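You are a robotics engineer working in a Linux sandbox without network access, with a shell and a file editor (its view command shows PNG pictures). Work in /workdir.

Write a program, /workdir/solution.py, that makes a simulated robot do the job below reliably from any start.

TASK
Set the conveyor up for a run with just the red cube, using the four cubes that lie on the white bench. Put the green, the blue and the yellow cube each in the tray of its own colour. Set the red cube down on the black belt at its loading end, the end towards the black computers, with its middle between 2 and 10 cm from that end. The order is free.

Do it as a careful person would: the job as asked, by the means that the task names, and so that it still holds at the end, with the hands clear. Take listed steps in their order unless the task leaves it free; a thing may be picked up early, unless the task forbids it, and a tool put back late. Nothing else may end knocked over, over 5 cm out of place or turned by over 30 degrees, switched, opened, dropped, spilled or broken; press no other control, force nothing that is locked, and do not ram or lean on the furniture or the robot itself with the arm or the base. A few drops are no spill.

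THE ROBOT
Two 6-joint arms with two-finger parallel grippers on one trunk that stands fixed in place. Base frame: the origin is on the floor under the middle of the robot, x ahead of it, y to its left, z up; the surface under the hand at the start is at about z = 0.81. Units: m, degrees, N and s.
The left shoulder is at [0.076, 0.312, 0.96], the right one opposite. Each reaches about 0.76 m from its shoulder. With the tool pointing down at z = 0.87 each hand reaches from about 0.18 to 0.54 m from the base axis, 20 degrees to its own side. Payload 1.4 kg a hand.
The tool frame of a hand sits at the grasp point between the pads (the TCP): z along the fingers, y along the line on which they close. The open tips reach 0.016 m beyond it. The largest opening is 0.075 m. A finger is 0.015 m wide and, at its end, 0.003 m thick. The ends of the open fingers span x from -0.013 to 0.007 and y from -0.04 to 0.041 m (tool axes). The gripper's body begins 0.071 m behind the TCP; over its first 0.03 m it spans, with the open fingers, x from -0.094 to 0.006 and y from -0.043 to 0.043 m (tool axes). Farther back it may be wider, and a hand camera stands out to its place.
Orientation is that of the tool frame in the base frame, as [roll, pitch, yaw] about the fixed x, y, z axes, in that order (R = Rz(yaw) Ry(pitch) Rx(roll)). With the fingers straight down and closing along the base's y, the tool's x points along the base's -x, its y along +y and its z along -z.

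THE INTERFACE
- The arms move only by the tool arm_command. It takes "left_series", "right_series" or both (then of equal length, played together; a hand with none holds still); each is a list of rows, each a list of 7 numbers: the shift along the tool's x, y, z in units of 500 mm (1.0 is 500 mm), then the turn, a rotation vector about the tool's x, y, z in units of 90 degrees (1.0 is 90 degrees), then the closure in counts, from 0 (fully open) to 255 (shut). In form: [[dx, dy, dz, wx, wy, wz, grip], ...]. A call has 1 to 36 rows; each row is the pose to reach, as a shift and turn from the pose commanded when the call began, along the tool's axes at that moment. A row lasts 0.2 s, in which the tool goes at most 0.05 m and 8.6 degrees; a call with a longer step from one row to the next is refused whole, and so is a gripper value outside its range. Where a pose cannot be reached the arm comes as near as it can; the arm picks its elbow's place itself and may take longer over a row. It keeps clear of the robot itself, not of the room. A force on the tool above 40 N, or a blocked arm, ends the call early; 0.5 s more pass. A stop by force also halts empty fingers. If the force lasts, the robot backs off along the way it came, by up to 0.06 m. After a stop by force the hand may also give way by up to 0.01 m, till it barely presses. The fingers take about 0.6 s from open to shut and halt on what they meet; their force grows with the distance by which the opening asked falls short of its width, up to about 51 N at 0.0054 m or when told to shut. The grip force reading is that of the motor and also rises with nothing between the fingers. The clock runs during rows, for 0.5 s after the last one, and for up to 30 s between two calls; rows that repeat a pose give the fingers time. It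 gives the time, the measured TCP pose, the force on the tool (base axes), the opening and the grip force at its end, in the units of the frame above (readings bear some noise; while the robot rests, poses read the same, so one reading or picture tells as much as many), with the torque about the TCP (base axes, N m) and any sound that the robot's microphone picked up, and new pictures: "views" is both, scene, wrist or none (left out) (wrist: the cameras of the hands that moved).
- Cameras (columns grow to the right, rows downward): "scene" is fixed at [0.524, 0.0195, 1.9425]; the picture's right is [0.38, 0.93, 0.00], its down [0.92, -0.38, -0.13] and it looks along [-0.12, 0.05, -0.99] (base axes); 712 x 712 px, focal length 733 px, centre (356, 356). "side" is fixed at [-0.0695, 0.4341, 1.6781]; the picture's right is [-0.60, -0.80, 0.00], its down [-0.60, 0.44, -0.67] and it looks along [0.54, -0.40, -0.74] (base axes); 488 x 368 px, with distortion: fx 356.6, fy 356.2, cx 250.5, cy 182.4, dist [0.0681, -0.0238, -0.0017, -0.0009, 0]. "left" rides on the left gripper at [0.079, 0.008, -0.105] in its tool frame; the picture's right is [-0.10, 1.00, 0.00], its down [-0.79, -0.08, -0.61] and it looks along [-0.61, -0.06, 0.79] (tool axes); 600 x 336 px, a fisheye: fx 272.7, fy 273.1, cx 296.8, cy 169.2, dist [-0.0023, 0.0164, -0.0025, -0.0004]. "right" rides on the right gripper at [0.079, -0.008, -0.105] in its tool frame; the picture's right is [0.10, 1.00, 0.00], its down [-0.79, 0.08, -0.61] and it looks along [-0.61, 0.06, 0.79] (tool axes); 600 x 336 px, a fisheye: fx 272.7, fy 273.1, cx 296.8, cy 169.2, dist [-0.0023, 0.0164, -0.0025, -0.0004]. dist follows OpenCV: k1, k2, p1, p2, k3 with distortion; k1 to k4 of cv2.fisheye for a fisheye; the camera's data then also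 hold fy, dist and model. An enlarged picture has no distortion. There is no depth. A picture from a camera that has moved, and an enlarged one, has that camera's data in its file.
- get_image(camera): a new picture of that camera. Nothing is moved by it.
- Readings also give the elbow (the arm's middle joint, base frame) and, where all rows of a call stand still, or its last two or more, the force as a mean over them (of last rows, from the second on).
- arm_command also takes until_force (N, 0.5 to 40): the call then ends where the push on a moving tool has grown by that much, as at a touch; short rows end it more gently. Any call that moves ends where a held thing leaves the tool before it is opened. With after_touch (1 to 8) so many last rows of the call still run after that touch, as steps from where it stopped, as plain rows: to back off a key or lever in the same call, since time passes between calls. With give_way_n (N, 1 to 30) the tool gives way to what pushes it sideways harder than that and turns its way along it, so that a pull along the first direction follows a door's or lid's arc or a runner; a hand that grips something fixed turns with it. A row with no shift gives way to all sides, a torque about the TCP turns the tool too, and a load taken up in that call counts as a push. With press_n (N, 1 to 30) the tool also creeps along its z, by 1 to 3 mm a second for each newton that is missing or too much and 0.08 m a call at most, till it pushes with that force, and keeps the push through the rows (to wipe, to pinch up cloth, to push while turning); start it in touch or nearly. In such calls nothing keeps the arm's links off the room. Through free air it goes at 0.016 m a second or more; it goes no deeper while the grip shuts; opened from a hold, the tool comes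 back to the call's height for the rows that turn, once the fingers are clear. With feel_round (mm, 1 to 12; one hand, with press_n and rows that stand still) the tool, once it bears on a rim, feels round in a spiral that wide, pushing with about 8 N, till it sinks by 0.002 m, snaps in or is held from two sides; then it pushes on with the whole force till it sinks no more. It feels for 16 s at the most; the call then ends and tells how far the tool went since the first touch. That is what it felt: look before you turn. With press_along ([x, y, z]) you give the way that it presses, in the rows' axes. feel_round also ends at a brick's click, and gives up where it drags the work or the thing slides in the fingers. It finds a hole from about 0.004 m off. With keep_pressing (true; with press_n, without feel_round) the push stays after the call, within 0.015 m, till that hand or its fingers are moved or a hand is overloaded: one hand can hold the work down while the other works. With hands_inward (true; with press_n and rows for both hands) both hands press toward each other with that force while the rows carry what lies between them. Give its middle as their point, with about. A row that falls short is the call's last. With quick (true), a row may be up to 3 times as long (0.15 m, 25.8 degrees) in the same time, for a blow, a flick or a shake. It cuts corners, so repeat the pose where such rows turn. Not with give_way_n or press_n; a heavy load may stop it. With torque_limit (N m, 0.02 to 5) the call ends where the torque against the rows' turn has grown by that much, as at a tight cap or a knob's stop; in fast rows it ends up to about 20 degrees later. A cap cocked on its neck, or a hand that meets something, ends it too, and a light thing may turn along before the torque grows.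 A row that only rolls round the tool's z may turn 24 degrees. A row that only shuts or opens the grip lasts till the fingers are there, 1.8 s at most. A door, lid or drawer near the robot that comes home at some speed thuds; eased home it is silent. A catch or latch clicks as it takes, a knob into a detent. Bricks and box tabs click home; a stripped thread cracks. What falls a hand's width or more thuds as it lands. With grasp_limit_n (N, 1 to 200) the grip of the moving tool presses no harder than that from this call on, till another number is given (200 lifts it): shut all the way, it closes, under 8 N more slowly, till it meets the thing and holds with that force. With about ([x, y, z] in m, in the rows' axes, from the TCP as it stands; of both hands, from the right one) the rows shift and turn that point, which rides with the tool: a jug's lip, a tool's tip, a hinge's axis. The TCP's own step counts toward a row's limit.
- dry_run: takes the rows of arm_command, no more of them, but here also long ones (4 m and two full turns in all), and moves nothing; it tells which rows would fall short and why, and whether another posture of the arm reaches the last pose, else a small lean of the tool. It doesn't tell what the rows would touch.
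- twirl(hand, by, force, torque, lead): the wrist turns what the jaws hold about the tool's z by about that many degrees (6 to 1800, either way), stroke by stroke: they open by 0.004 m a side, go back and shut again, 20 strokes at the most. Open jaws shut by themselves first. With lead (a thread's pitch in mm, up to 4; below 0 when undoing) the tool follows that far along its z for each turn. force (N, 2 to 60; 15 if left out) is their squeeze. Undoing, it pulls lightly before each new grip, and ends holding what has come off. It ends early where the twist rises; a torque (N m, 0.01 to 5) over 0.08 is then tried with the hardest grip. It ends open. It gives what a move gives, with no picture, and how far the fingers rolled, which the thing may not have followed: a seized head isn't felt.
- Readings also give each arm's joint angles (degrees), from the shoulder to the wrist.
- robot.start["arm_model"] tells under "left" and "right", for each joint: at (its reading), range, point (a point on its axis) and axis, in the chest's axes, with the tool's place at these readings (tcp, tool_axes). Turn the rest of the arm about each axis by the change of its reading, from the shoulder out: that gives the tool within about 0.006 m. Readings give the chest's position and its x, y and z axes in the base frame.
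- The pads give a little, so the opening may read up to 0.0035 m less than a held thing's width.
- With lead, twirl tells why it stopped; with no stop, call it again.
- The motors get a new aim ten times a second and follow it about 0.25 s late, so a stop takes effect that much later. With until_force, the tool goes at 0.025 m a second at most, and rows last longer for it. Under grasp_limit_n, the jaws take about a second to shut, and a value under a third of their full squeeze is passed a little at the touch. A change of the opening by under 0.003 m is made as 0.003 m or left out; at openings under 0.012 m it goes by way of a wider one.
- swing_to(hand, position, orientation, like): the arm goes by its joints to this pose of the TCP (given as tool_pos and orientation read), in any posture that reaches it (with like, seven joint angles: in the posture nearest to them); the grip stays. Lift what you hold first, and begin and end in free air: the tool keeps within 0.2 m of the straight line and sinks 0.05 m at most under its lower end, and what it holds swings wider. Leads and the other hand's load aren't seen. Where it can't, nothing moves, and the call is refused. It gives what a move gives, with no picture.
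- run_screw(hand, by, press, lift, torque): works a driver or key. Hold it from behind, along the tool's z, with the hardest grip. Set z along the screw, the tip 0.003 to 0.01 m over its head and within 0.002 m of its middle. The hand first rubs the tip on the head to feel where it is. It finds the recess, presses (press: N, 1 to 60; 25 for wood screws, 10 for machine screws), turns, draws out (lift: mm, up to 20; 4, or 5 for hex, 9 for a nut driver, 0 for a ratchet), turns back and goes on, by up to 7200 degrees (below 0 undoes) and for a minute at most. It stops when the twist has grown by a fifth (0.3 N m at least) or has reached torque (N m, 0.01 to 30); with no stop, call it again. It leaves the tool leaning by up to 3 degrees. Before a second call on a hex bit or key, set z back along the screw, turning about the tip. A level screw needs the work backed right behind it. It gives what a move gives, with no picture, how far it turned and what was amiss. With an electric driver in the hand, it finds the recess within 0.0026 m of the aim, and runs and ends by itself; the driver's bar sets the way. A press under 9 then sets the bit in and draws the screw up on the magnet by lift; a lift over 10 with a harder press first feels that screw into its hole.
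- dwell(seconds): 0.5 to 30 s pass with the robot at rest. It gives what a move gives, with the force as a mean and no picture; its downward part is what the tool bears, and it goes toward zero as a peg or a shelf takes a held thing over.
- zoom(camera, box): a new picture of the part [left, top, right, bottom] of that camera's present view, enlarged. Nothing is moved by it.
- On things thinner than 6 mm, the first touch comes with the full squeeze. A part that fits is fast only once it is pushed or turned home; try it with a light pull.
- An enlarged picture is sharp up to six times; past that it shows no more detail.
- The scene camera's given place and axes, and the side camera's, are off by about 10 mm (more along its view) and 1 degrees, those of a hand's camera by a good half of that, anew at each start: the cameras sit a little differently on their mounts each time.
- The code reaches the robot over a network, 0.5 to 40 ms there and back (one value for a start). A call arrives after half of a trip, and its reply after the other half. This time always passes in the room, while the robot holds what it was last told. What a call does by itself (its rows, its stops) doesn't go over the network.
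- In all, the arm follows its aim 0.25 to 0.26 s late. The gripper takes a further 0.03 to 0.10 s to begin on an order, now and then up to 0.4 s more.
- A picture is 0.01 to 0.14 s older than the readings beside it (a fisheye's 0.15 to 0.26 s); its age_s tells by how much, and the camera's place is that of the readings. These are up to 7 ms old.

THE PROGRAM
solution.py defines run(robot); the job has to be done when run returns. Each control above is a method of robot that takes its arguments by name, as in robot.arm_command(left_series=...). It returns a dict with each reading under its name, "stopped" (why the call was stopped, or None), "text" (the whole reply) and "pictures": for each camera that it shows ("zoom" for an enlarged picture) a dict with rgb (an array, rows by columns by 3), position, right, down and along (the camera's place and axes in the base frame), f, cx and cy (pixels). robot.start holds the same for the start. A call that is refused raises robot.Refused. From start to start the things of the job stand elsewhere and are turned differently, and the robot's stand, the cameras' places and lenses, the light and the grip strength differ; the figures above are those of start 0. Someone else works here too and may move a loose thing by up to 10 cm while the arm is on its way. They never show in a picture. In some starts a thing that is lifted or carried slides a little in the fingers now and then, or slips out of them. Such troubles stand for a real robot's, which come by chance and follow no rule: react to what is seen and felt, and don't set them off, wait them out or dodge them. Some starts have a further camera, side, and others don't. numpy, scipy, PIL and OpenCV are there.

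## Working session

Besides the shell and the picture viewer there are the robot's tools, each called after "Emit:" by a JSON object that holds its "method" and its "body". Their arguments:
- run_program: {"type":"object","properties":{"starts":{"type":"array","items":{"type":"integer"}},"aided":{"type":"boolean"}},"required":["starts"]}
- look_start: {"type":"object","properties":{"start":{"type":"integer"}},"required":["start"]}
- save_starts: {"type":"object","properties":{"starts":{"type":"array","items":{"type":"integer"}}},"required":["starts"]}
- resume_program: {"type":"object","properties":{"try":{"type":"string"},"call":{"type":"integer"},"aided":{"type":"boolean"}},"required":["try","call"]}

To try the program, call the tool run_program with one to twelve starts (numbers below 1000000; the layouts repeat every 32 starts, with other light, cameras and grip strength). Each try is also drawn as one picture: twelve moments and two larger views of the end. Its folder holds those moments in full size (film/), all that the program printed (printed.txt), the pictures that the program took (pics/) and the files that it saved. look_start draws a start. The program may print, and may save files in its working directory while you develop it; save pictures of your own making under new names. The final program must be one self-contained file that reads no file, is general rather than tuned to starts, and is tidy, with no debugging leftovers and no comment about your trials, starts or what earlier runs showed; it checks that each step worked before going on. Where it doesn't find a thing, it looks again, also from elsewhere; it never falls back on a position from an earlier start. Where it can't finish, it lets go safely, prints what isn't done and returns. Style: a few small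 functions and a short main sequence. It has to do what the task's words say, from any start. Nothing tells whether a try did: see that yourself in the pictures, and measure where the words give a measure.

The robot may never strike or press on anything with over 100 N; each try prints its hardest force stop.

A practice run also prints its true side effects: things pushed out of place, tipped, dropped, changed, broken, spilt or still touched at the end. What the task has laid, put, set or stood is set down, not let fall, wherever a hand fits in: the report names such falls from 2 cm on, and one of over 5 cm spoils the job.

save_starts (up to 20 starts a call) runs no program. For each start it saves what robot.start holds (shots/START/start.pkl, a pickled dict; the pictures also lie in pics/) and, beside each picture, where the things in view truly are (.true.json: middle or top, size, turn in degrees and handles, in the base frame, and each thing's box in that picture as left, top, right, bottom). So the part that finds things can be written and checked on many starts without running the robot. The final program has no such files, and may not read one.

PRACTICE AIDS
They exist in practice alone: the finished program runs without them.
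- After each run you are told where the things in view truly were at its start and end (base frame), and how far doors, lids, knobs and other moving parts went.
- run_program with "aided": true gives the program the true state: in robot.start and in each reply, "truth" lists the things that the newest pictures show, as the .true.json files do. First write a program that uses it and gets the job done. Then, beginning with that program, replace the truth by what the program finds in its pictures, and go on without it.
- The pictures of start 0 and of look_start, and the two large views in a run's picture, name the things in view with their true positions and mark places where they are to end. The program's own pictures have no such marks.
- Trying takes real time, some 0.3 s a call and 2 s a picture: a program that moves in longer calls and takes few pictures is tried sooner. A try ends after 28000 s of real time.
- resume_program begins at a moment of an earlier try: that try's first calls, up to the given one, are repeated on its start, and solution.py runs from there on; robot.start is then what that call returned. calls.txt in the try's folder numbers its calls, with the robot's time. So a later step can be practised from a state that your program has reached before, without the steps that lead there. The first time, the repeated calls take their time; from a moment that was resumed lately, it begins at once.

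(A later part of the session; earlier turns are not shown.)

```bash
cd /workdir/dev; wc -l main.py; cat main.py
```

```text
724 main.py
"""Sort the green, blue and yellow cube into their trays and set the red cube on the belt's loading end.

The scene camera maps the bench. Each hand's camera, calibrated on its own fingertips, steers the
grasp and ties the map to the arm. After every cube, and after every surprise, the bench is mapped anew.
"""
import itertools
from collections import namedtuple

import cv2
import numpy as np
from scipy.ndimage import map_coordinates
from scipy.spatial.transform import Rotation

# The workplace (m).
BENCH, BELT, TRAY_WALL, BELT_WIDTH = 0.900, 0.955, 0.003, 0.104
CUBE = np.array([0.025, 0.025, 0.025])
TRAY = np.array([0.095, 0.095, 0.032])
WORK_AREA = ([0.28, -0.42], [0.85, 0.56])
COLOURS = {"red": (2, 20, 0.30), "yellow": (50, 12, 0.30),  # hue, its spread, least saturation
           "green": (125, 35, 0.20), "blue": (212, 22, 0.25)}

# The hands (m).
SIDES = {"left": 1, "right": -1}
FULL_OPENING, OPENING = 0.075, 0.044
GRASP_DEPTH, GRASP_LIFT = 0.0085, 0.003  # a held cube's middle lies this far beyond the TCP, and lower by this
TRAVEL = 0.07  # how high a cube is carried over the surface that it leaves or goes to
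AMPLE, SCANT = 0.020, 0.006  # margins of a pose: more is no better, less is avoided
UP = np.array([0.0, 0.0, 1.0])

# Parts of a hand camera's view (pixels).
FINGERTIP_VIEW, CUBE_VIEW, WIDE_VIEW = [180, 30, 420, 230], [190, 0, 410, 220], [110, 0, 490, 336]

Box = namedtuple("Box", "centre yaw size support", defaults=[1.0])
Pose = namedtuple("Pose", "margin heading pitch point")  # a way to hold a cube whose middle is at point
Move = namedtuple("Move", "margin colour side pick to_goal")


class Setback(Exception):
    """A step did not work out; the bench has to be looked at again."""


# ---------------------------------------------------------------- pictures

def project(pic, points):
    d = points - pic["position"]
    depth = np.maximum(d @ pic["along"], 1e-3)
    return np.stack([pic["cx"] + pic["f"] * (d @ pic["right"]) / depth,
                     pic["cy"] + pic["f"] * (d @ pic["down"]) / depth], -1) - 0.5


def on_plane(pic, point, z):
    """Where the line of sight to a point meets the height z."""
    ray = point - pic["position"]
    return pic["position"] + ray * (z - pic["position"][2]) / ray[2]


def sample(image, pixels, outside=0.0):
    return map_coordinates(image, [pixels[..., 1], pixels[..., 0]], order=1, cval=outside)


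def grid(low, high, z, step=0.004):
    x, y = np.meshgrid(*(np.arange(a, b, step) for a, b in zip(low, high)), indexing="ij")
    return np.stack([x, y, np.full(x.shape, z)], -1)


def around(point, radius):
    return grid(point[:2] - radius, point[:2] + radius, point[2]).reshape(-1, 3)


def balanced(pic):
    """The picture with the bench's white as 1."""
    rgb = cv2.GaussianBlur(pic["rgb"].astype(np.float32), (0, 0), 0.6)
    grey = rgb.min(2)
    return rgb / np.median(rgb[grey >= np.percentile(grey, 85)], axis=0).clip(1)


def cleaned(mask):
    return cv2.morphologyEx(mask.astype(np.uint8), cv2.MORPH_OPEN, np.ones((3, 3)))


def colour_mask(pic, colour):
    hue, sat, val = cv2.split(cv2.cvtColor(balanced(pic), cv2.COLOR_RGB2HSV))
    middle, spread, least = COLOURS[colour]
    vivid = (sat * val > 0.15) | (sat > least) & (sat * val > 0.06)
    return cleaned(vivid & (abs((hue - middle + 180) % 360 - 180) < spread))


def cube_mask(pic, colour, tray):
    """A colour without the tray of that colour, which is darker than its cube."""
    mask = colour_mask(pic, colour)
    if tray:
        corners = tray.centre + list(itertools.product((-0.5, 0.5), repeat=3)) * (TRAY + 0.002) @ turn_z(tray.yaw).T
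        cover = cv2.fillConvexPoly(np.zeros_like(mask), cv2.convexHull(np.int32(project(pic, corners).round())), 1)
        light = np.median(balanced(pic), axis=2)
        if (cover & mask).any():
            mask[(cover > 0) & (light < 1.3 * np.median(light[cover & mask > 0]))] = 0
    return cleaned(mask)


def edge_distance(mask):
    inside, outside = (cv2.distanceTransform(m, cv2.DIST_L2, 5) for m in (mask, 1 - mask))
    return cv2.GaussianBlur(np.where(mask, 0.5 - inside, outside - 0.5).astype(np.float32), (0, 0), 0.8)


def unit_box_edges():
    """Five points on each edge of a unit box, and the normals of the two faces that meet there."""
    points, faces = [], []
    for (a, b), i, j in itertools.product(itertools.combinations(np.eye(3), 2), (-1, 1), (-1, 1)):
        points.append([(i * a + j * b + t * np.cross(a, b)) / 2 for t in np.linspace(-0.8, 0.8, 5)])
        faces.append([i * a, j * b])
    return np.array(points), np.array(faces)


EDGE_POINTS, EDGE_FACES = unit_box_edges()


def outline(pic, size, poses):
    """Pixels along the outline of boxes, with their shares of it. A pose: x, y, z (mm), yaw, two tilts."""
    tilt = Rotation.from_rotvec(poses[:, [4, 5, 3]] * [1, 1, 0], degrees=True)
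    axes = (tilt * Rotation.from_euler("z", poses[:, 3:4], degrees=True)).as_matrix()
    centres = poses[:, :3] / 1000
    eye = np.einsum("nk,nkj->nj", pic["position"] - centres, axes)
    facing = np.einsum("nk,efk->nef", eye, EDGE_FACES) > abs(EDGE_FACES) @ size / 2
    pixels = project(pic, centres[:, None, None] + (EDGE_POINTS * size) @ axes.transpose(0, 2, 1)[:, None])
    length = np.linalg.norm(pixels[:, :, 0] - pixels[:, :, -1], axis=-1)
    share = np.repeat((facing[..., 0] != facing[..., 1]) * length, 5, axis=1)
    return pixels.reshape(len(poses), -1, 2), share / share.sum(1, keepdims=True).clip(1e-9)


def fit_box(pic, mask, size, centres, least_support, yaws=range(0, 90, 10)):
    """The box near one of the centres whose outline follows the mask's best, or None."""
    centres = centres[sample(mask, project(pic, centres)) > 0]
    if not len(centres):
        return None
    pixel = 1000 * np.linalg.norm(centres.mean(0) - pic["position"]) / pic["f"]
    field = edge_distance(mask) * pixel
    fine = max(0.6, 1.2 * pixel) + 8 * (size[0] - CUBE[0])
    prior = np.array([0, 0, 1 / 25, 0, 1 / 4, 1 / 4]) ** 2

    def gaps(poses):
        pixels, share = outline(pic, size, poses)
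        return sample(field, pixels, 1e3), share

    def seed(yaw):
        poses = np.column_stack([centres * 1000, np.tile([yaw, 0, 0], (len(centres), 1))])
        gap, share = gaps(poses)
        cost = (np.minimum(abs(gap), 6) * share).sum(1)
        return cost.min(), poses[cost.argmin()]

    def refine(start):
        pose = start
        for tolerance in np.geomspace(5, fine, 14):
            gap, share = gaps(pose + 0.1 * np.vstack([np.zeros(6), np.eye(6)]))
            slope = (gap[1:] - gap[0]) / 0.1
            pull = slope * share[0] / (1 + (gap[0] / tolerance) ** 2) ** 2 * 30 / fine ** 2
            pose = pose - np.linalg.solve(pull @ slope.T + np.diag(prior + 0.01),
                                          pull @ gap[0] + prior * (pose - start))
        gap, share = gaps(pose[None])
        return Box(pose[:3] / 1000, pose[3] % 90, size, (share / (1 + (gap / (1.5 * fine)) ** 4)).sum())

    seeds = sorted(map(seed, yaws), key=lambda s: s[0])[:4]
    best = max((refine(pose) for _, pose in seeds), key=lambda box: box.support)
    return best if best.support >= least_support else None


def find_belt(pic):
    """The belt's end on the robot's right, where the computers stand: dark between bright rails."""
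    step, light = 0.002, balanced(pic).mean(2).clip(0, 0.7)
    across, along = np.meshgrid(np.arange(-30, 31) * step, np.arange(-5, 90) * step, indexing="ij")
    belt = (abs(across) < BELT_WIDTH / 2) & (along > 0)
    rails = (abs(across) > BELT_WIDTH / 2) & (along > 0.06)
    end = (abs(across) < BELT_WIDTH / 2) * (abs(along) < 0.011) * -np.sign(along)
    kernels = np.float32([rails / rails.sum() - belt / belt.sum(), 2 * end / abs(end).sum()])
    found = []
    for yaw in range(-12, 13):
        points = grid([0.45, -0.45], [1.0, 0.45], BELT, step) @ turn_z(yaw).T
        view = sample(light, project(pic, points), 0.3)
        body, edge = (cv2.matchTemplate(view, k, cv2.TM_CCORR).clip(0) for k in kernels)
        score = np.sqrt(body * edge) * (cv2.matchTemplate(view, np.float32(belt / belt.sum()), cv2.TM_CCORR) < 0.35)
        i, j = np.unravel_index(score.argmax(), score.shape)
        found.append(Box(points[i + 30, j + 5], yaw, None, score.max()))
    best = max(found, key=lambda box: box.support)
    return best if best.support > 0.27 else None


def find_fingertip(pic, guess):
    """The pixel of the dark, colourless finger's point near the guessed pixel, or None."""
    rgb = balanced(pic)
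    dark = (rgb.max(2) < 0.58) & (np.ptp(rgb, axis=2) < 0.05 + 0.15 * rgb.max(2))
    reach = int(0.13 * pic["f"])
    left, top = np.maximum(guess - reach, 0).astype(int)
    window = dark[top:top + int(2.4 * reach), left:left + 2 * reach]
    count, labels, stats, _ = cv2.connectedComponentsWithStats(cleaned(window))
    if count < 2:
        return None
    rows, columns = np.nonzero(labels == 1 + stats[1:, cv2.CC_STAT_AREA].argmax())
    pointed = np.count_nonzero(rows < rows.min() + 0.2 * reach) < 0.06 * reach ** 2
    if rows.min() == 0 or not pointed:
        return None
    return np.array([left + columns[rows <= rows.min() + 1].mean(), top + rows.min() - 0.5])


# ---------------------------------------------------------------- the map

def turn_z(degrees):
    return Rotation.from_euler("z", degrees, degrees=True).as_matrix()


def local(box, points):
    return (points - box.centre) @ turn_z(box.yaw)


def quarter_turn(angle):
    """The same turn of a square, between -45 and 45 degrees."""
    return (angle + 45) % 90 - 45


def within(box, points, margin=0.0):
    return (abs(local(box, points)[..., :2]) < box.size[:2] / 2 + margin).all(-1)


def conveyor_parts(belt):
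    """The conveyor's body and the guides that stand above its belt."""
    def part(start, width, top):
        middle = belt.centre + turn_z(belt.yaw) @ [0, (start + 0.66) / 2, 0]
        return Box(np.r_[middle[:2], (BENCH + top) / 2], belt.yaw, np.array([width, 0.66 - start, top - BENCH]))
    return {"conveyor": part(0, 0.15, BELT), "guides": part(0.155, 0.15, BELT + 0.027)}


def find_cube(pic, colour, world):
    """A cube on the bench, in a tray or on the belt."""
    mask, found = cube_mask(pic, colour, world.get(colour + " tray")), []
    for floor in (BENCH, BELT) if "belt" in world else (BENCH,):
        height = floor + CUBE[2] / 2
        centres = grid(*WORK_AREA, height).reshape(-1, 3)
        if "belt" in world:
            centres = centres[within(world["conveyor"], centres) == (floor == BELT)]
            centres = centres[local(world["belt"], centres)[:, 0] < BELT_WIDTH / 2]
        cube = fit_box(pic, mask, CUBE, centres, 0.8)
        if cube:
            found.append(cube._replace(centre=on_plane(pic, cube.centre, height)))
    return max(found, key=lambda box: box.support, default=None)


def find_things(pic, known):
    """All that the picture shows, by name. Known things only help to tell cubes from their surroundings."""
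    things = {}
    belt = known.get("belt") or find_belt(pic)
    if belt:
        things.update(conveyor_parts(belt), belt=belt)
    for colour in ("green", "blue", "yellow"):
        centres = grid(*WORK_AREA, BENCH + TRAY[2] / 2).reshape(-1, 3)
        tray = fit_box(pic, colour_mask(pic, colour), TRAY, centres, 0.68)
        if tray:
            things[colour + " tray"] = tray._replace(centre=on_plane(pic, tray.centre, centres[0, 2]))
    for colour in COLOURS:
        cube = find_cube(pic, colour, {**known, **things})
        if cube:
            things[colour + " cube"] = cube
    return things


def scene_picture(robot):
    return robot.get_image(camera="scene")["pictures"]["scene"]


def update_map(robot, world, held=None):
    """Take in what the scene camera sees past the arm. True if something has been moved."""
    seen = find_things(scene_picture(robot), world)
    moved = {name: box for name, box in seen.items() if name != held and name in world
             and (np.linalg.norm(box.centre - world[name].centre) > 0.008
                  or abs(quarter_turn(box.yaw - world[name].yaw)) > 12)}
    world.update(moved)
    for name in moved:
        print(f"the {name} has been moved")
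    return bool(moved)


def goal_of(colour):
    return "belt" if colour == "red" else colour + " tray"


def in_view(world, colour):
    return colour + " cube" in world and goal_of(colour) in world


def at_goal(world, colour):
    if not in_view(world, colour):
        return False
    cube, goal = world[colour + " cube"], world[goal_of(colour)]
    if colour != "red":
        return within(goal, cube.centre, -CUBE[0] / 3)
    across, along, _ = local(goal, cube.centre)
    return cube.centre[2] > BELT and 0.04 < along < 0.093 and abs(across) < 0.036


# ---------------------------------------------------------------- planning

def tool_axes(heading, pitch):
    """Tool frames that close level, with the fingers pitched down from the level heading."""
    a, p = np.broadcast_arrays(np.radians(heading), np.radians(pitch))
    z = np.stack([np.cos(a) * np.cos(p), np.sin(a) * np.cos(p), -np.sin(p)], -1)
    y = np.stack([-np.sin(a), np.cos(a), 0 * a], -1)
    return np.stack([np.cross(y, z), y, z], -1)


def grasp_point(middle, axes):
    return middle - GRASP_DEPTH * axes[..., 2] + GRASP_LIFT * UP


def arm_base(side):
    return np.array([0.06, 0.3 * SIDES[side], 0.96])


def bearing(side, point):
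    d = point[..., :2] - arm_base(side)[:2]
    return np.degrees(np.arctan2(d[..., 1], d[..., 0]))


def spare_reach(side, axes, tcp):
    """How much farther the elbow could stretch; -1 where the wrist cannot bend to the pose."""
    upper, fore = 0.264, 0.2522
    wrist = tcp - 0.1663 * axes[..., 2] - 0.044 * axes[..., 0] - arm_base(side)
    radius = np.hypot(wrist[..., 0], wrist[..., 1])
    link = np.arctan2((axes[..., :2, 2] * wrist[..., :2]).sum(-1) / radius, axes[..., 2, 2]) % (2 * np.pi)
    out, up = radius - 0.02 - 0.074 * np.sin(link), wrist[..., 2] - 0.074 * np.cos(link)
    span = np.hypot(out, up)
    forearm = np.arctan2(out, up) + np.arccos(((span ** 2 + fore ** 2 - upper ** 2) / (2 * span * fore)).clip(-1, 1))
    wrist_bend = np.degrees(link - forearm) - 13.8
    return np.where((abs(wrist_bend) < 84) & (span > 0.16), upper + fore - span, -1.0)


def hand_points(side):
    """Points on the fingers and body, and on the camera with its stalk (tool frame)."""
    z = np.linspace(0.016, -0.072, 12)
    back = np.interp(-z, [-0.016, 0.04, 0.07], [-0.009, -0.046, -0.094])
    thick = np.interp(-z, [-0.016, 0.04, 0.058], [0.003, 0.013, 0.025])
    fingers = [[x, s * (OPENING / 2 + t), level] for level, b, t in zip(z, back, thick)
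               for x in (0.006, b / 2, b) for s in (-1, 1)]
    body = list(itertools.product((0.006, -0.094), (-0.043, 0, 0.043), (-0.075, -0.1)))
    corners = np.array(list(itertools.product((-0.012, 0, 0.012), repeat=3)))
    camera = corners @ [[0.79, 0, 0.61], [0, 1, 0], [-0.61, 0, 0.79]] + [0.087, 0.008 * SIDES[side], -0.118]
< truncated lines 345-396 >
...66, 0.074), [CUBE[2] / 2 + 0.003])))
    poses = rate_poses(arm, world, colour, belt.centre + spots @ turn_z(belt.yaw).T,
                       np.arange(-60, 61, 4), np.arange(10, 50))
    return [p._replace(margin=p.margin - 0.2 * np.linalg.norm(local(belt, p.point)[:2] - [-0.011, 0.066])) for p in poses]


def with_tilt(place, pick):
    """A placing's margin, less a toll for tilting the cube against how it was picked up."""
    tilt = abs(place.pitch - pick.pitch)
    return place.margin - 1e-4 * tilt - (tilt > 32)


def best_per_pitch(poses):
    return list({p.pitch: p for p in sorted(poses, key=lambda p: p.margin)}.values())


def direct_move(arm, world, colour, goals):
    moves = [Move(-1, colour, arm.side, None, True)]
    for pick, place in itertools.product(best_per_pitch(pick_poses(arm, world, colour)), goals):
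        tight, easy = sorted((pick.margin, with_tilt(place, pick)))
        moves.append(Move(0.8 * tight + 0.2 * easy + 1e-5 * pick.pitch, colour, arm.side, pick, True))
    return max(moves, key=lambda m: m.margin)


def bench_poses(arm, world, colour, pitch):
    """Ways to set a cube down on the free bench in front of the conveyor."""
    spots = grid([-0.26, -0.06], [-0.13, 0.34], BENCH + CUBE[2] / 2 - BELT, 0.04).reshape(-1, 3)
    spots = world["belt"].centre + spots @ turn_z(world["belt"].yaw).T
    for name, box in world.items():
        if name not in ("belt", colour + " cube"):
            spots = spots[~within(box, spots, 0.03)]
    return rate_poses(arm, world, colour, spots, np.arange(-60, 61, 20), [pitch]) if len(spots) else []


def relay_pose(arm, arms, world, colour, pitch):
    """The place on the bench from which the cube can best be taken on to its goal, or None."""
    goals = {a: best_per_pitch(goal_poses(a, world, colour)) for a in arms.values()}
    rated = []
    for pose in bench_poses(arm, world, colour, pitch):
        if pose.margin > SCANT:
            after = {**world, colour + " cube": Box(pose.point, pose.heading % 90, CUBE)}
            onward = max(direct_move(a, after, colour, goals[a]).margin if goals[a] else -1 for a in goals)
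            rated.append(pose._replace(margin=min(pose.margin, onward) + 0.01 * pose.margin))
    return max(rated, key=lambda p: p.margin, default=None)


def plan(arms, world, colours):
    """The move with the widest margin: straight to a goal if that will do, else to a handier place first."""
    options = list(itertools.product(colours, arms.values()))
    moves = [direct_move(arm, world, c, best_per_pitch(goal_poses(arm, world, c))) for c, arm in options]
    if max(m.margin for m in moves) < SCANT:
        for colour, arm in options:
            pick = max(pick_poses(arm, world, colour), key=lambda p: p.margin + 1e-5 * p.pitch, default=None)
            place = pick and relay_pose(arm, arms, world, colour, pick.pitch)
            if place:
                moves.append(Move(min(pick.margin, place.margin) - SCANT / 2, colour, arm.side, pick, False))
    best = max(moves, key=lambda m: m.margin)
    return best if best.margin > -0.008 else None


# ---------------------------------------------------------------- an arm

class Arm:
    def __init__(self, robot, side):
        self.robot, self.side, self.reading = robot, side, robot.start
        self.opening = FULL_OPENING
        self.shift = np.zeros(3)  # from the map to where this arm has to be sent
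        self.mount = np.zeros(3)  # the error of the camera's place, in the tool frame
        self.failed = []  # poses that did not work

    @property
    def tcp(self):
        return np.array(self.reading[self.side + "_tool_pos"])

    @property
    def axes(self):
        return Rotation.from_euler("xyz", self.reading[self.side + "_orientation"], degrees=True).as_matrix()

    @property
    def holding(self):
        return self.opening == 0 and 0.018 < self.reading[self.side + "_width"] < 0.037

    def play(self, steps, **options):
        held, grip = self.holding, 255 * (1 - self.opening / FULL_OPENING)
        rows = [[*map(float, step), grip] for step in steps]
        self.reading = self.robot.arm_command(**{self.side + "_series": rows}, **options)
        if held and not self.holding:
            raise Setback("the cube slipped out of the fingers")
        if self.reading["stopped"]:
            raise Setback(f"the {self.side} arm was stopped: {self.reading['stopped']}")

    def move(self, axes, tcp, stride):
        """One smooth move. It starts from the measured pose, so repeating it takes out the arm's lag."""
        shift = self.axes.T @ (tcp - self.tcp)
        turn = Rotation.from_matrix(self.axes.T @ axes).as_rotvec(degrees=True)
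        count = min(35, int(max(np.linalg.norm(shift) / stride, np.linalg.norm(turn) / 5)) + 3)
        shares = (1 - np.cos(np.linspace(0, np.pi, count + 1)[1:])) / 2
        self.play([np.r_[shift / 0.5, turn / 90] * s for s in [*shares, 1]])

    def go(self, heading, pitch, tcp, tolerance=0.01, stride=0.02):
        """Go to a pose, with the fingers lifted towards level as far as the reach demands."""
        axes = tool_axes(heading, pitch - np.arange(0, 12, 0.5))
        axes = axes[np.argmax(spare_reach(self.side, axes, tcp).clip(None, 0.003))]
        for _ in range(4):
            self.move(axes, tcp, stride)
            if np.linalg.norm(tcp - self.tcp) < tolerance:
                break

    def rise(self, height):
        """Go straight up until the TCP is at that height."""
        if self.tcp[2] < height - 0.01:
            _, y, z = self.axes.T
            heading, pitch = np.degrees([np.arctan2(-y[0], y[1]), np.arctan2(-z[2], z[0] * y[1] - z[1] * y[0])])
            self.go(heading, pitch, np.r_[self.tcp[:2], height], stride=0.01)

    def press_down(self):
        """Creep down until what the hand holds bears lightly on something."""
        self.play([np.zeros(6)] * 22, press_n=2, press_along=[float(v) for v in -self.axes[2]])

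    def set_opening(self, opening, lift=0.0):
        if lift:
            self.play([np.r_[self.axes[2] * lift / 0.5, 0, 0, 0]] * 2)
        self.opening = opening
        self.play([np.zeros(6)] * 3)

    def park(self):
        self.rise(BENCH + TRAVEL + 0.02)
        self.opening = FULL_OPENING
        self.go(60 * SIDES[self.side], 70, np.array([0.2, 0.55 * SIDES[self.side], 1.03]), 0.03, 0.03)

    def picture(self, box):
        pic = self.robot.zoom(camera=self.side, box=box)["pictures"]["zoom"]
        return {**pic, "position": pic["position"] + self.axes @ self.mount}

    def locate(self, pic, name, world, radius):
        """A thing as this hand's camera sees it, within the radius of where the map has it, or None."""
        box = world[name]
        expected = box.centre + self.shift
        mask = colour_mask(pic, name.split()[0])
        seen = fit_box(pic, mask, box.size, around(expected, radius), 0.55, box.yaw + np.arange(-10, 11, 5))
        if seen and np.linalg.norm(seen.centre - expected) < radius + 0.02:
            return seen if abs(quarter_turn(seen.yaw - box.yaw)) < 12 else None
        return None

    def lookouts(self):
        """Take one pose after another from which the camera looks down on the bench."""
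        for swing, radius in ((6, 0.40), (-8, 0.43), (20, 0.40), (0, 0.46), (-22, 0.40)):
            heading = bearing(self.side, np.mean(WORK_AREA, axis=0)) + swing * SIDES[self.side]
            self.go(heading, 74, arm_base(self.side) + turn_z(heading) @ [radius, 0, 0.05], 0.02, 0.03)
            yield


def fingertip_error(arm, pic):
    """The shift of the camera (tool frame) that puts both fingertips where they are seen, or None."""
    half = arm.reading[arm.side + "_width"] / 2 + 0.0012
    tips = arm.tcp + np.array([[0.0065, -half, 0.0145], [0.0065, half, 0.0145]]) @ arm.axes.T
    pixels = [find_fingertip(pic, guess) for guess in project(pic, tips)]
    if any(p is None for p in pixels):
        return None
    rays = [pic["along"] + ((u + 0.5 - pic["cx"]) * pic["right"] + (v + 0.5 - pic["cy"]) * pic["down"]) / pic["f"]
            for u, v in pixels]
    across = [np.eye(3) - np.outer(r, r) / (r @ r) for r in rays]
    error = np.linalg.solve(sum(across), sum(a @ (t - pic["position"]) for a, t in zip(across, tips)))
    miss = np.linalg.norm(across[0] @ (tips[0] - pic["position"] - error))
    return arm.axes.T @ error if miss < 0.0015 and np.linalg.norm(error) < 0.025 else None


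def calibrate(arm, world):
    """Look down on the bench: find the fingertips against it, then the shift from the map to the arm."""
    for _ in arm.lookouts():
        error = fingertip_error(arm, arm.picture(FINGERTIP_VIEW))
        if error is None:
            continue
        arm.mount = arm.mount + error
        pic = arm.picture(WIDE_VIEW)
        seen = {n: arm.locate(pic, n, world, 0.07) for n in world if "cube" in n or "tray" in n}
        shifts = [box.centre - world[n].centre for n, box in seen.items() if box and box.support > 0.8]
        if shifts:
            arm.shift = np.median(shifts, axis=0) * [1, 1, 0]
            return True
    return False


def map_bench(robot, arms):
    """The scene camera's map; what that misses is looked for with the hands' cameras."""
    world = find_things(scene_picture(robot), {})
    for arm in arms.values():
        if all(in_view(world, colour) for colour in COLOURS):
            break
        for _ in arm.lookouts():
            known = {n: box._replace(centre=box.centre + arm.shift * [1, 1, 0]) for n, box in world.items()}
            for name, box in find_things(arm.picture(WIDE_VIEW), known).items():
                world.setdefault(name, box._replace(centre=box.centre - arm.shift * [1, 1, 0]))
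        arm.park()
        world.update(find_things(scene_picture(robot), world))
    return world


# ---------------------------------------------------------------- picking and placing

def tcp_for(arm, pose):
    return grasp_point(pose.point + arm.shift, tool_axes(pose.heading, pose.pitch))


def go_over(arm, pose, height, back=0.0, **options):
    arm.go(pose.heading, pose.pitch, tcp_for(arm, pose) + turn_z(pose.heading) @ [-back, 0, height], **options)


def aim_at_cube(arm, world, name, radius):
    seen = arm.locate(arm.picture(CUBE_VIEW), name, world, radius)
    if seen is None:
        raise Setback(f"the {name} is not seen where the map has it")
    arm.shift = seen.centre - world[name].centre


def pick(arm, world, colour, pose):
    name = colour + " cube"
    arm.opening = OPENING
    go_over(arm, pose, TRAVEL, back=0.03)
    if update_map(arm.robot, world):
        raise Setback("the bench has changed")
    aim_at_cube(arm, world, name, 0.035)
    go_over(arm, pose, 0.035, tolerance=0.008, stride=0.008)
    aim_at_cube(arm, world, name, 0.012)
    go_over(arm, pose, 0.022, tolerance=0.005, stride=0.004)
    go_over(arm, pose, 0, tolerance=0.003, stride=0.004)
    if np.linalg.norm(tcp_for(arm, pose) - arm.tcp) > 0.008:
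        raise Setback(f"the hand did not get to the {name}")
    arm.set_opening(0)
    if not arm.holding:
        raise Setback(f"the fingers missed the {name}")
    go_over(arm, pose, TRAVEL, stride=0.01)


def aim_at_tray(arm, world, name, pose):
    """Look for the tray under the hand, if need be from farther back. False if it has been moved."""
    seen = arm.locate(arm.picture(WIDE_VIEW), name, world, 0.11)
    if seen is None:
        go_over(arm, pose, 0.1, back=0.1)
        seen = arm.locate(arm.picture(WIDE_VIEW), name, world, 0.11)
        if seen is None:
            raise Setback(f"the {name} is not seen near where the map has it")
        go_over(arm, pose, TRAVEL)
    step = (seen.centre - arm.shift - world[name].centre) * [1, 1, 0]
    if np.linalg.norm(step) < 0.025:
        arm.shift = arm.shift + step
        return True
    print(f"the {name} has been moved")
    world[name] = seen._replace(centre=world[name].centre + step)
    return False


def line_up(arm, world, colour, pose):
    """Bring the held cube just over the pose. False if the map has changed on the way."""
    tray = colour + " tray"
    into_tray = tray in world and within(world[tray], pose.point)
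    arm.rise(tcp_for(arm, pose)[2] + TRAVEL - 0.01)
    go_over(arm, pose, TRAVEL, back=0.035)
    if update_map(arm.robot, world, held=colour + " cube") or into_tray and not aim_at_tray(arm, world, tray, pose):
        return False
    go_over(arm, pose, 0.045, tolerance=0.008, stride=0.008)
    return not into_tray or aim_at_tray(arm, world, tray, pose)


def touch_down(arm, pose):
    """Lower the cube till it bears on something. True if that is at the right height."""
    go_over(arm, pose, 0.033, tolerance=0.005, stride=0.004)
    go_over(arm, pose, 0.012, tolerance=1, stride=0.004)
    arm.press_down()
    return abs(arm.tcp[2] - tcp_for(arm, pose)[2]) < 0.018


def place(arm, world, colour, choose):
    """Carry the held cube to the pose that choose() gives on the current map, and set it down."""
    for _ in range(5):
        pose = choose()
        if pose is None:
            break
        if not line_up(arm, world, colour, pose):
            continue
        if touch_down(arm, pose):
            arm.set_opening(OPENING, lift=0.004)
            go_over(arm, pose, 0.045, stride=0.008)
            go_over(arm, pose, TRAVEL + 0.01, back=0.03, tolerance=0.02)
            return
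        arm.failed.append(pose)
    raise Setback(f"the {colour} cube could not be set down there")


def carry_out(move, arms, world):
    """Pick a cube and place it. Should that fail with the cube in the hand, put it back on the bench."""
    arm, colour = arms[move.side], move.colour

    def goal():
        return max(goal_poses(arm, world, colour), key=lambda p: with_tilt(p, move.pick), default=None)

    def relay():
        return relay_pose(arm, arms, world, colour, move.pick.pitch)

    def aside():
        return max(bench_poses(arm, world, colour, move.pick.pitch), key=lambda p: p.margin, default=move.pick)

    try:
        pick(arm, world, colour, move.pick)
        place(arm, world, colour, goal if move.to_goal else relay)
    except Setback as setback:
        print(setback)
        arm.failed.append(move.pick)
        if arm.holding:
            place(arm, world, colour, aside)
    arm.park()


def run(robot):
    arms = {side: Arm(robot, side) for side in SIDES}
    for arm in arms.values():
        arm.park()
    world = map_bench(robot, arms)
    for arm in arms.values():
        calibrate(arm, world)
        arm.park()
    for _ in range(14):
        world = map_bench(robot, arms)
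        todo = [c for c in COLOURS if in_view(world, c) and not at_goal(world, c)]
        move = todo and plan(arms, world, todo)
        if not move:
            break
        carry_out(move, arms, world)
    for colour in COLOURS:
        if not at_goal(world, colour):
            print(f"NOT DONE: the {colour} cube is not seen at its goal, the {goal_of(colour)}")
```

```bash
cd /workdir/dev; cat wrap.py mk.sh summ.py t_in.py t_light2.py; ls /workdir/runs
```

```text
# ---- development wrapper
import pickle as _pickle, time as _time, traceback as _tb, sys as _sys
_LOG = []
_F = None


def dbg(*a):
    global _F
    if _F is None:
        _F = open("dbg.txt", "w")
    with np.printoptions(precision=4, suppress=True, linewidth=200):
        print(*a, file=_F, flush=True)


class _Proxy:
    def __init__(s, robot):
        s._r = robot
        s.start = robot.start
        s.Refused = robot.Refused
        s.n = 0

    def __getattr__(s, name):
        f = getattr(s._r, name)

        def call(**kw):
            r = f(**kw)
            s.n += 1
            fr = _sys._getframe(1)
            st = []
            while fr and fr.f_code.co_name != "run":
                st.append(fr.f_code.co_name); fr = fr.f_back
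            where = "/".join(x for x in reversed(st) if x not in ("play", "move", "go", "_real_run", "carry_out"))
            _LOG.append((s.n, name, where, kw, r))
            side = "left" if "left_series" in kw else "right" if "right_series" in kw else None
            if side:
                snd = [l for l in r["text"].splitlines() if "sound" in l or "heard" in l]
                dbg(s.n, r["time_s"], side[0], where, len(kw[side + "_series"]), r[side + "_tool_pos"], r[side + "_orientation"], "F", r[side + "_wrist_force"], "w", r[side + "_width"], r["stopped"] or "", *snd)
            else:
                dbg(s.n, name, where, kw)
            return r
        return call


def _trace(name, fmt):
    f = globals()[name]

    def g(*a, **k):
        t = _time.process_time()
        r = f(*a, **k)
        with np.printoptions(precision=4, suppress=True, linewidth=200):
            dbg("   >", name, f"{_time.process_time()-t:.1f}s", fmt(r, *a))
        return r
    globals()[name] = g


def _b(b):
    return None if b is None else f"{np.round(b.centre, 4)} {b.yaw:.0f} s{b.support:.2f}"


_trace("find_things", lambda r, *a: "; ".join(f"{n} {_b(b)}" for n, b in r.items() if n not in ("conveyor", "guides")))
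_trace("plan", lambda r, *a: r)
_trace("fingertip_error", lambda r, *a: r)
_trace("calibrate", lambda r, arm, *a: (r, arm.shift, arm.mount))
_trace("touch_down", lambda r, arm, pose, *a: (r, pose, "off", arm.tcp - tcp_for(arm, pose)))
_loc = Arm.locate


def _locate(s, pic, name, world, radius):
    r = _loc(s, pic, name, world, radius)
    dbg("   > locate", name, _b(r), None if r is None else r.centre - world[name].centre)
    return r


Arm.locate = _locate
_real_run = run
_print = print


def print(*a, **k):
    _print(*a, **k)
    if "file" not in k:
        dbg("!!!", *a)


def run(robot):
    try:
        _real_run(_Proxy(robot))
    except Exception:
        _tb.print_exc(file=_sys.stdout)
    _pickle.dump(_LOG, open("log.pkl", "wb"))
cat /workdir/dev/main.py /workdir/dev/wrap.py > /workdir/solution.py
import sys,re,glob
for d in sorted(sum((glob.glob(f'/workdir/runs/{a}*') for a in sys.argv[1:]),[])):
    print('==',d.split('/')[-1]);o=''
    last=''
    for l in open(d+'/dbg.txt'):
        l=l.strip()
        if l[0].isdigit():last=l.split()[0]
        if l.startswith('> plan'):
            m=re.search(r"margin=\D*64\(([-\d.e]+)\), colour='(\w+)', side='(\w+)'.*heading=\D*64\(([-\d.]+)\), pitch=\D*64\((\d+)\).*to_goal=(\w+)",l)
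            o+='\n'+(f" #{last} {m[2]} {m[3][0]} m{float(m[1])*1000:.0f} h{float(m[4]):.0f} p{m[5]}{'' if m[6]=='True' else ' RELAY'}:" if m else l)
        elif l.startswith('> calibrate'):
            o+=' cal'+re.sub(r'array|[()\s]|> calibrate \S+','',l)
        elif l.startswith('> locate') and '\n' in o:
            m=re.search(r'locate (\w+) (\w+) \[(.*?)\] (\d+) s([\d.]+) \[(.*)\]',l)
            o+=f" {m[2][0]}{m[5]}({','.join(f'{float(v)*1000:.0f}' for v in m[6].split())})" if m else f' NONE#{last}'
        elif l.startswith('> touch_down'):
            m=re.search(r"(True|False).*pitch=\D*64\((\d+)\).*'off', array\(\[(.*)\]",l)
            o+=f" TD{m[1][0]} p{m[2]}({','.join(f'{float(v)*1000:.0f}' for v in m[3].split(','))})"
        elif l.startswith('!!!'):o+=f' [#{last}{l[3:90]}]'
        elif 'set_opening' in l and 'pick' in l:o+=' w'+l.split(' w ')[1].split()[0][3:]
    print(o)
from main import *
import pickle,glob,sys
from view import sheet
ims=[]
for d in sorted(glob.glob('/workdir/runs/009*')):
    L=pickle.load(open(d+'/log.pkl','rb'))
    pic=[e for e in L if e[1]=='get_image'][-1][4]['pictures']['scene']
    w=find_things(pic,{})
    light=np.median(balanced(pic),axis=2)
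    for c in ('green','blue','yellow'):
        t=w[c+' tray'];u,v=project(pic,t.centre).astype(int)
        m=cube_mask(pic,c,t);im=pic['rgb'].copy();a=im[v-50:v+50,u-50:u+50].copy();im[m>0]=(255,0,255)
        ims+=[a,im[v-50:v+50,u-50:u+50]]
        f=sample(light,project(pic,t.centre+grid([-.04,-.04],[.041,.041],0.011,0.002)@turn_z(t.yaw).T))
        print(d[-8:],c,round(float(cv2.blur(f,(7,7)).max()/np.median(f)),2),round(float(w[c+' cube'].support),2) if c+' cube' in w else None,end=' | ')
    print()
sheet(ims,6,w=200)
from main import *
from mont import load,truth
import pickle
np.set_printoptions(precision=2,suppress=True,linewidth=200)
T=[];D=[];F=[];TT=[]
for s in range(40):
    pic=load(s)['pictures']['scene'];w=find_things(pic,{});t=truth(s)
    names=[n for n in w if n in t]
    if len(names)<7:print(s,'missing',names)
    e=np.array([w[n].centre-t[n]['centre'] for n in names])[:,:2];D.append(np.linalg.norm(e-np.median(e,0),axis=1).max()*1000)
    TT+=[w[n].support for n in names if 'tray' in n]
    for c in COLOURS:
        m=cube_mask(pic,c,w.get(c+' tray'));g=grid(*WORK_AREA,BENCH+0.0125).reshape(-1,3)
        g=g[~within(w['conveyor'],g)&(local(w['belt'],g)[:,0]<0.05)]
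        T.append(w[c+' cube'].support)
        b=fit_box(pic,m,CUBE,g[~within(w[c+' cube'],g,0.015)],0)
        F.append(b.support if b else 0)
print(np.sort(T)[:8],np.sort(TT)[:8],np.sort(D)[-8:],np.sort(F)[-8:])
for run in ('005_start0','005_start3'):
    L=pickle.load(open(f'/workdir/runs/{run}/log.pkl','rb'))
    pic=[e for e in L if e[1]=='get_image' and e[2]=='scene_picture'][-1][4]['pictures']['scene']
    w=find_things(pic,{});print({c:(round(float(w[c+' cube'].support),2),bool(at_goal(w,c))) for c in COLOURS if c+' cube' in w})
003_start3
004_start3
004_start7
005_start0
005_start3
006_start3
007_start0
007_start3
007_start31
008_start0
009_start15
009_start21
009_start24
009_start3
009_start31
009_start6
```

```bash
cd /workdir/dev; sed -n 340,400p main.py; python t_in.py; cat view.py mont.py show.py
```

```text
    body = list(itertools.product((0.006, -0.094), (-0.043, 0, 0.043), (-0.075, -0.1)))
    corners = np.array(list(itertools.product((-0.012, 0, 0.012), repeat=3)))
    camera = corners @ [[0.79, 0, 0.61], [0, 1, 0], [-0.61, 0, 0.79]] + [0.087, 0.008 * SIDES[side], -0.118]
    stalk = [[x, 0, -0.11] for x in (0.02, 0.04, 0.06)]
    return np.array(fingers + body), np.vstack([camera, stalk])


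def distance(name, box, points):
    """From points to a thing that stands on the bench; trays are hollow."""
    d = local(box, points)
    q = abs(d[..., :2]) - box.size[:2] / 2
    level = np.linalg.norm(q.clip(0), axis=-1) + q.max(-1).clip(None, 0)
    if "tray" in name:
        level = abs(level + TRAY_WALL / 2) - TRAY_WALL / 2
    above = d[..., 2] - box.size[2] / 2
    return np.hypot(level.clip(0), above.clip(0)) + np.maximum(level, above).clip(None, 0)


def rate_poses(arm, world, colour, points, headings, pitches):
    """Every reachable combination, with its margin: the least of its clearances and its spare reach."""
    i, heading, pitch = (v.ravel() for v in np.meshgrid(np.arange(len(points)), headings, pitches))
    point, axes = points[i], tool_axes(heading, pitch)
    tcp = grasp_point(point, axes)
    spare = spare_reach(arm.side, axes, tcp + arm.shift)
    askew = abs((heading - bearing(arm.side, point) + 180) % 360 - 180)
    can_lift = spare_reach(arm.side, tool_axes(heading, pitch - 7), tcp + arm.shift + TRAVEL * UP) > -1
    keep = (spare > 0.003) & (askew < 75) & can_lift
    point, axes, tcp, heading, pitch, spare, askew = (v[keep] for v in (point, axes, tcp, heading, pitch, spare, askew))
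    fingers, camera = (tcp[:, None] + p @ axes.transpose(0, 2, 1) for p in hand_points(arm.side))
    margin = np.minimum(0.006 + 1.2 * spare, camera[..., 2].min(1) - BENCH)
    for name, box in world.items():
        if name not in ("belt", colour + " cube"):
            margin = np.minimum(margin, distance(name, box, camera).min(1))
            if box.centre[2] + box.size[2] / 2 > points[0, 2] - CUBE[2] / 2 + 0.005:
                margin = np.minimum(margin, distance(name, box, fingers).min(1) + 0.003)
    margin = margin.clip(None, AMPLE) - 2e-5 * askew
    for failed in arm.failed:
        margin -= 0.005 * ((np.linalg.norm(point - failed.point, axis=1) < 0.012)
                           & (abs(heading - failed.heading) < 20) & (abs(pitch - failed.pitch) < 12))
    return [Pose(*values) for values in zip(margin, heading, pitch, point)]


def pick_poses(arm, world, colour):
    cube = world[colour + " cube"]
    headings = [cube.yaw + face + twist for face in (-180, -90, 0, 90) for twist in (-8, 0, 8)]
    poses = rate_poses(arm, world, colour, cube.centre[None], headings, np.arange(10, 86, 2))
    return [p._replace(margin=p.margin - 4e-4 * abs(quarter_turn(p.heading - cube.yaw))) for p in poses]


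def goal_poses(arm, world, colour):
    if colour != "red":
        point = np.r_[world[colour + " tray"].centre[:2], BENCH + TRAY_WALL + CUBE[2] / 2]
        return rate_poses(arm, world, colour, point[None], np.arange(-100, 101, 5), np.arange(30, 86, 2))
    belt = world["belt"]
    spots = np.array(list(itertools.product((-0.025, -0.018, -0.011), (0.058, 0.066, 0.074), [CUBE[2] / 2 + 0.003])))
    poses = rate_poses(arm, world, colour, belt.centre + spots @ turn_z(belt.yaw).T,
                       np.arange(-60, 61, 4), np.arange(10, 50))
    return [p._replace(margin=p.margin - 0.2 * np.linalg.norm(local(belt, p.point)[:2] - [-0.011, 0.066])) for p in poses]


def with_tilt(place, pick):
_start15 green 1.68 None | _start15 blue 1.77 0.99 | _start15 yellow 1.66 None | 
_start21 green 1.69 0.99 | _start21 blue 1.78 1.0 | _start21 yellow 1.65 0.98 | 
_start24 green 1.58 0.97 | _start24 blue 1.75 1.0 | _start24 yellow 1.63 1.0 | 
9_start3 green 1.65 0.97 | 9_start3 blue 1.83 1.0 | 9_start3 yellow 1.65 0.99 | 
_start31 green 1.57 0.99 | _start31 blue 1.75 1.0 | _start31 yellow 1.61 0.92 | 
9_start6 green 1.59 1.0 | 9_start6 blue 1.8 0.81 | 9_start6 yellow 1.65 None | 
import sys,pickle,numpy as np,cv2
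from PIL import Image
def sheet(ims,cols,out='/workdir/dev/v.png',w=450):
    ims=[cv2.resize(i,(w,int(i.shape[0]*w/i.shape[1])),interpolation=cv2.INTER_AREA) for i in ims]
    h=max(i.shape[0] for i in ims);rows=-(-len(ims)//cols)
    S=np.zeros((rows*h,cols*w,3),np.uint8)
    for k,i in enumerate(ims):S[k//cols*h:k//cols*h+i.shape[0],k%cols*w:k%cols*w+w]=i
    Image.fromarray(S).save(out)
import pickle,json,sys,numpy as np,cv2
from PIL import Image
def load(s): return pickle.load(open(f'/workdir/shots/{s}/start.pkl','rb'))
def truth(s):
    out={}
    import glob
    for f in glob.glob(f'/workdir/shots/{s}/pics/*.true.json'):
        for t in json.load(open(f))['things']: out.setdefault(t['name'],t)
    return out
if __name__=='__main__':
    for k in range(0,32,6):
        ims=[]
        for s in range(k,k+6):
            im=load(s)['pictures']['scene']['rgb'].copy()
            im=cv2.resize(im,(640,640),interpolation=cv2.INTER_AREA)
            cv2.putText(im,str(s),(10,30),0,1,(255,0,0),2); ims.append(im)
        Image.fromarray(np.vstack([np.hstack(ims[:3]),np.hstack(ims[3:])])).save(f'/workdir/dev/m{k}.png')
    for s in range(40):
        d=load(s);t=truth(s)
        print(s,list(d['pictures']),d['pictures']['scene']['position'],d['pictures']['scene']['rgb'].shape,d['pictures']['scene']['f'],d['left_tool_pos'],d['right_tool_pos'],t.get('belt loading end'))
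import sys,pickle,numpy as np,cv2
from view import sheet
# show.py run n1 n2 ... [w=450] [c=3]
run=sys.argv[1];w=450;c=3;ims=[]
L={}
for a in sys.argv[2:]:
    if a.startswith('w='):w=int(a[2:]);continue
    if a.startswith('c='):c=int(a[2:]);continue
    if '_' in a:run=a;continue
    if run not in L:L[run]={e[0]:e for e in pickle.load(open(f'/workdir/runs/{run}/log.pkl','rb'))}
    for p in L[run][int(a)][4]['pictures'].values():
        im=p['rgb'].copy();cv2.putText(im,a,(10,40),0,1.3,(255,0,255),3);ims.append(im)
sheet(ims,c,w=w)
```

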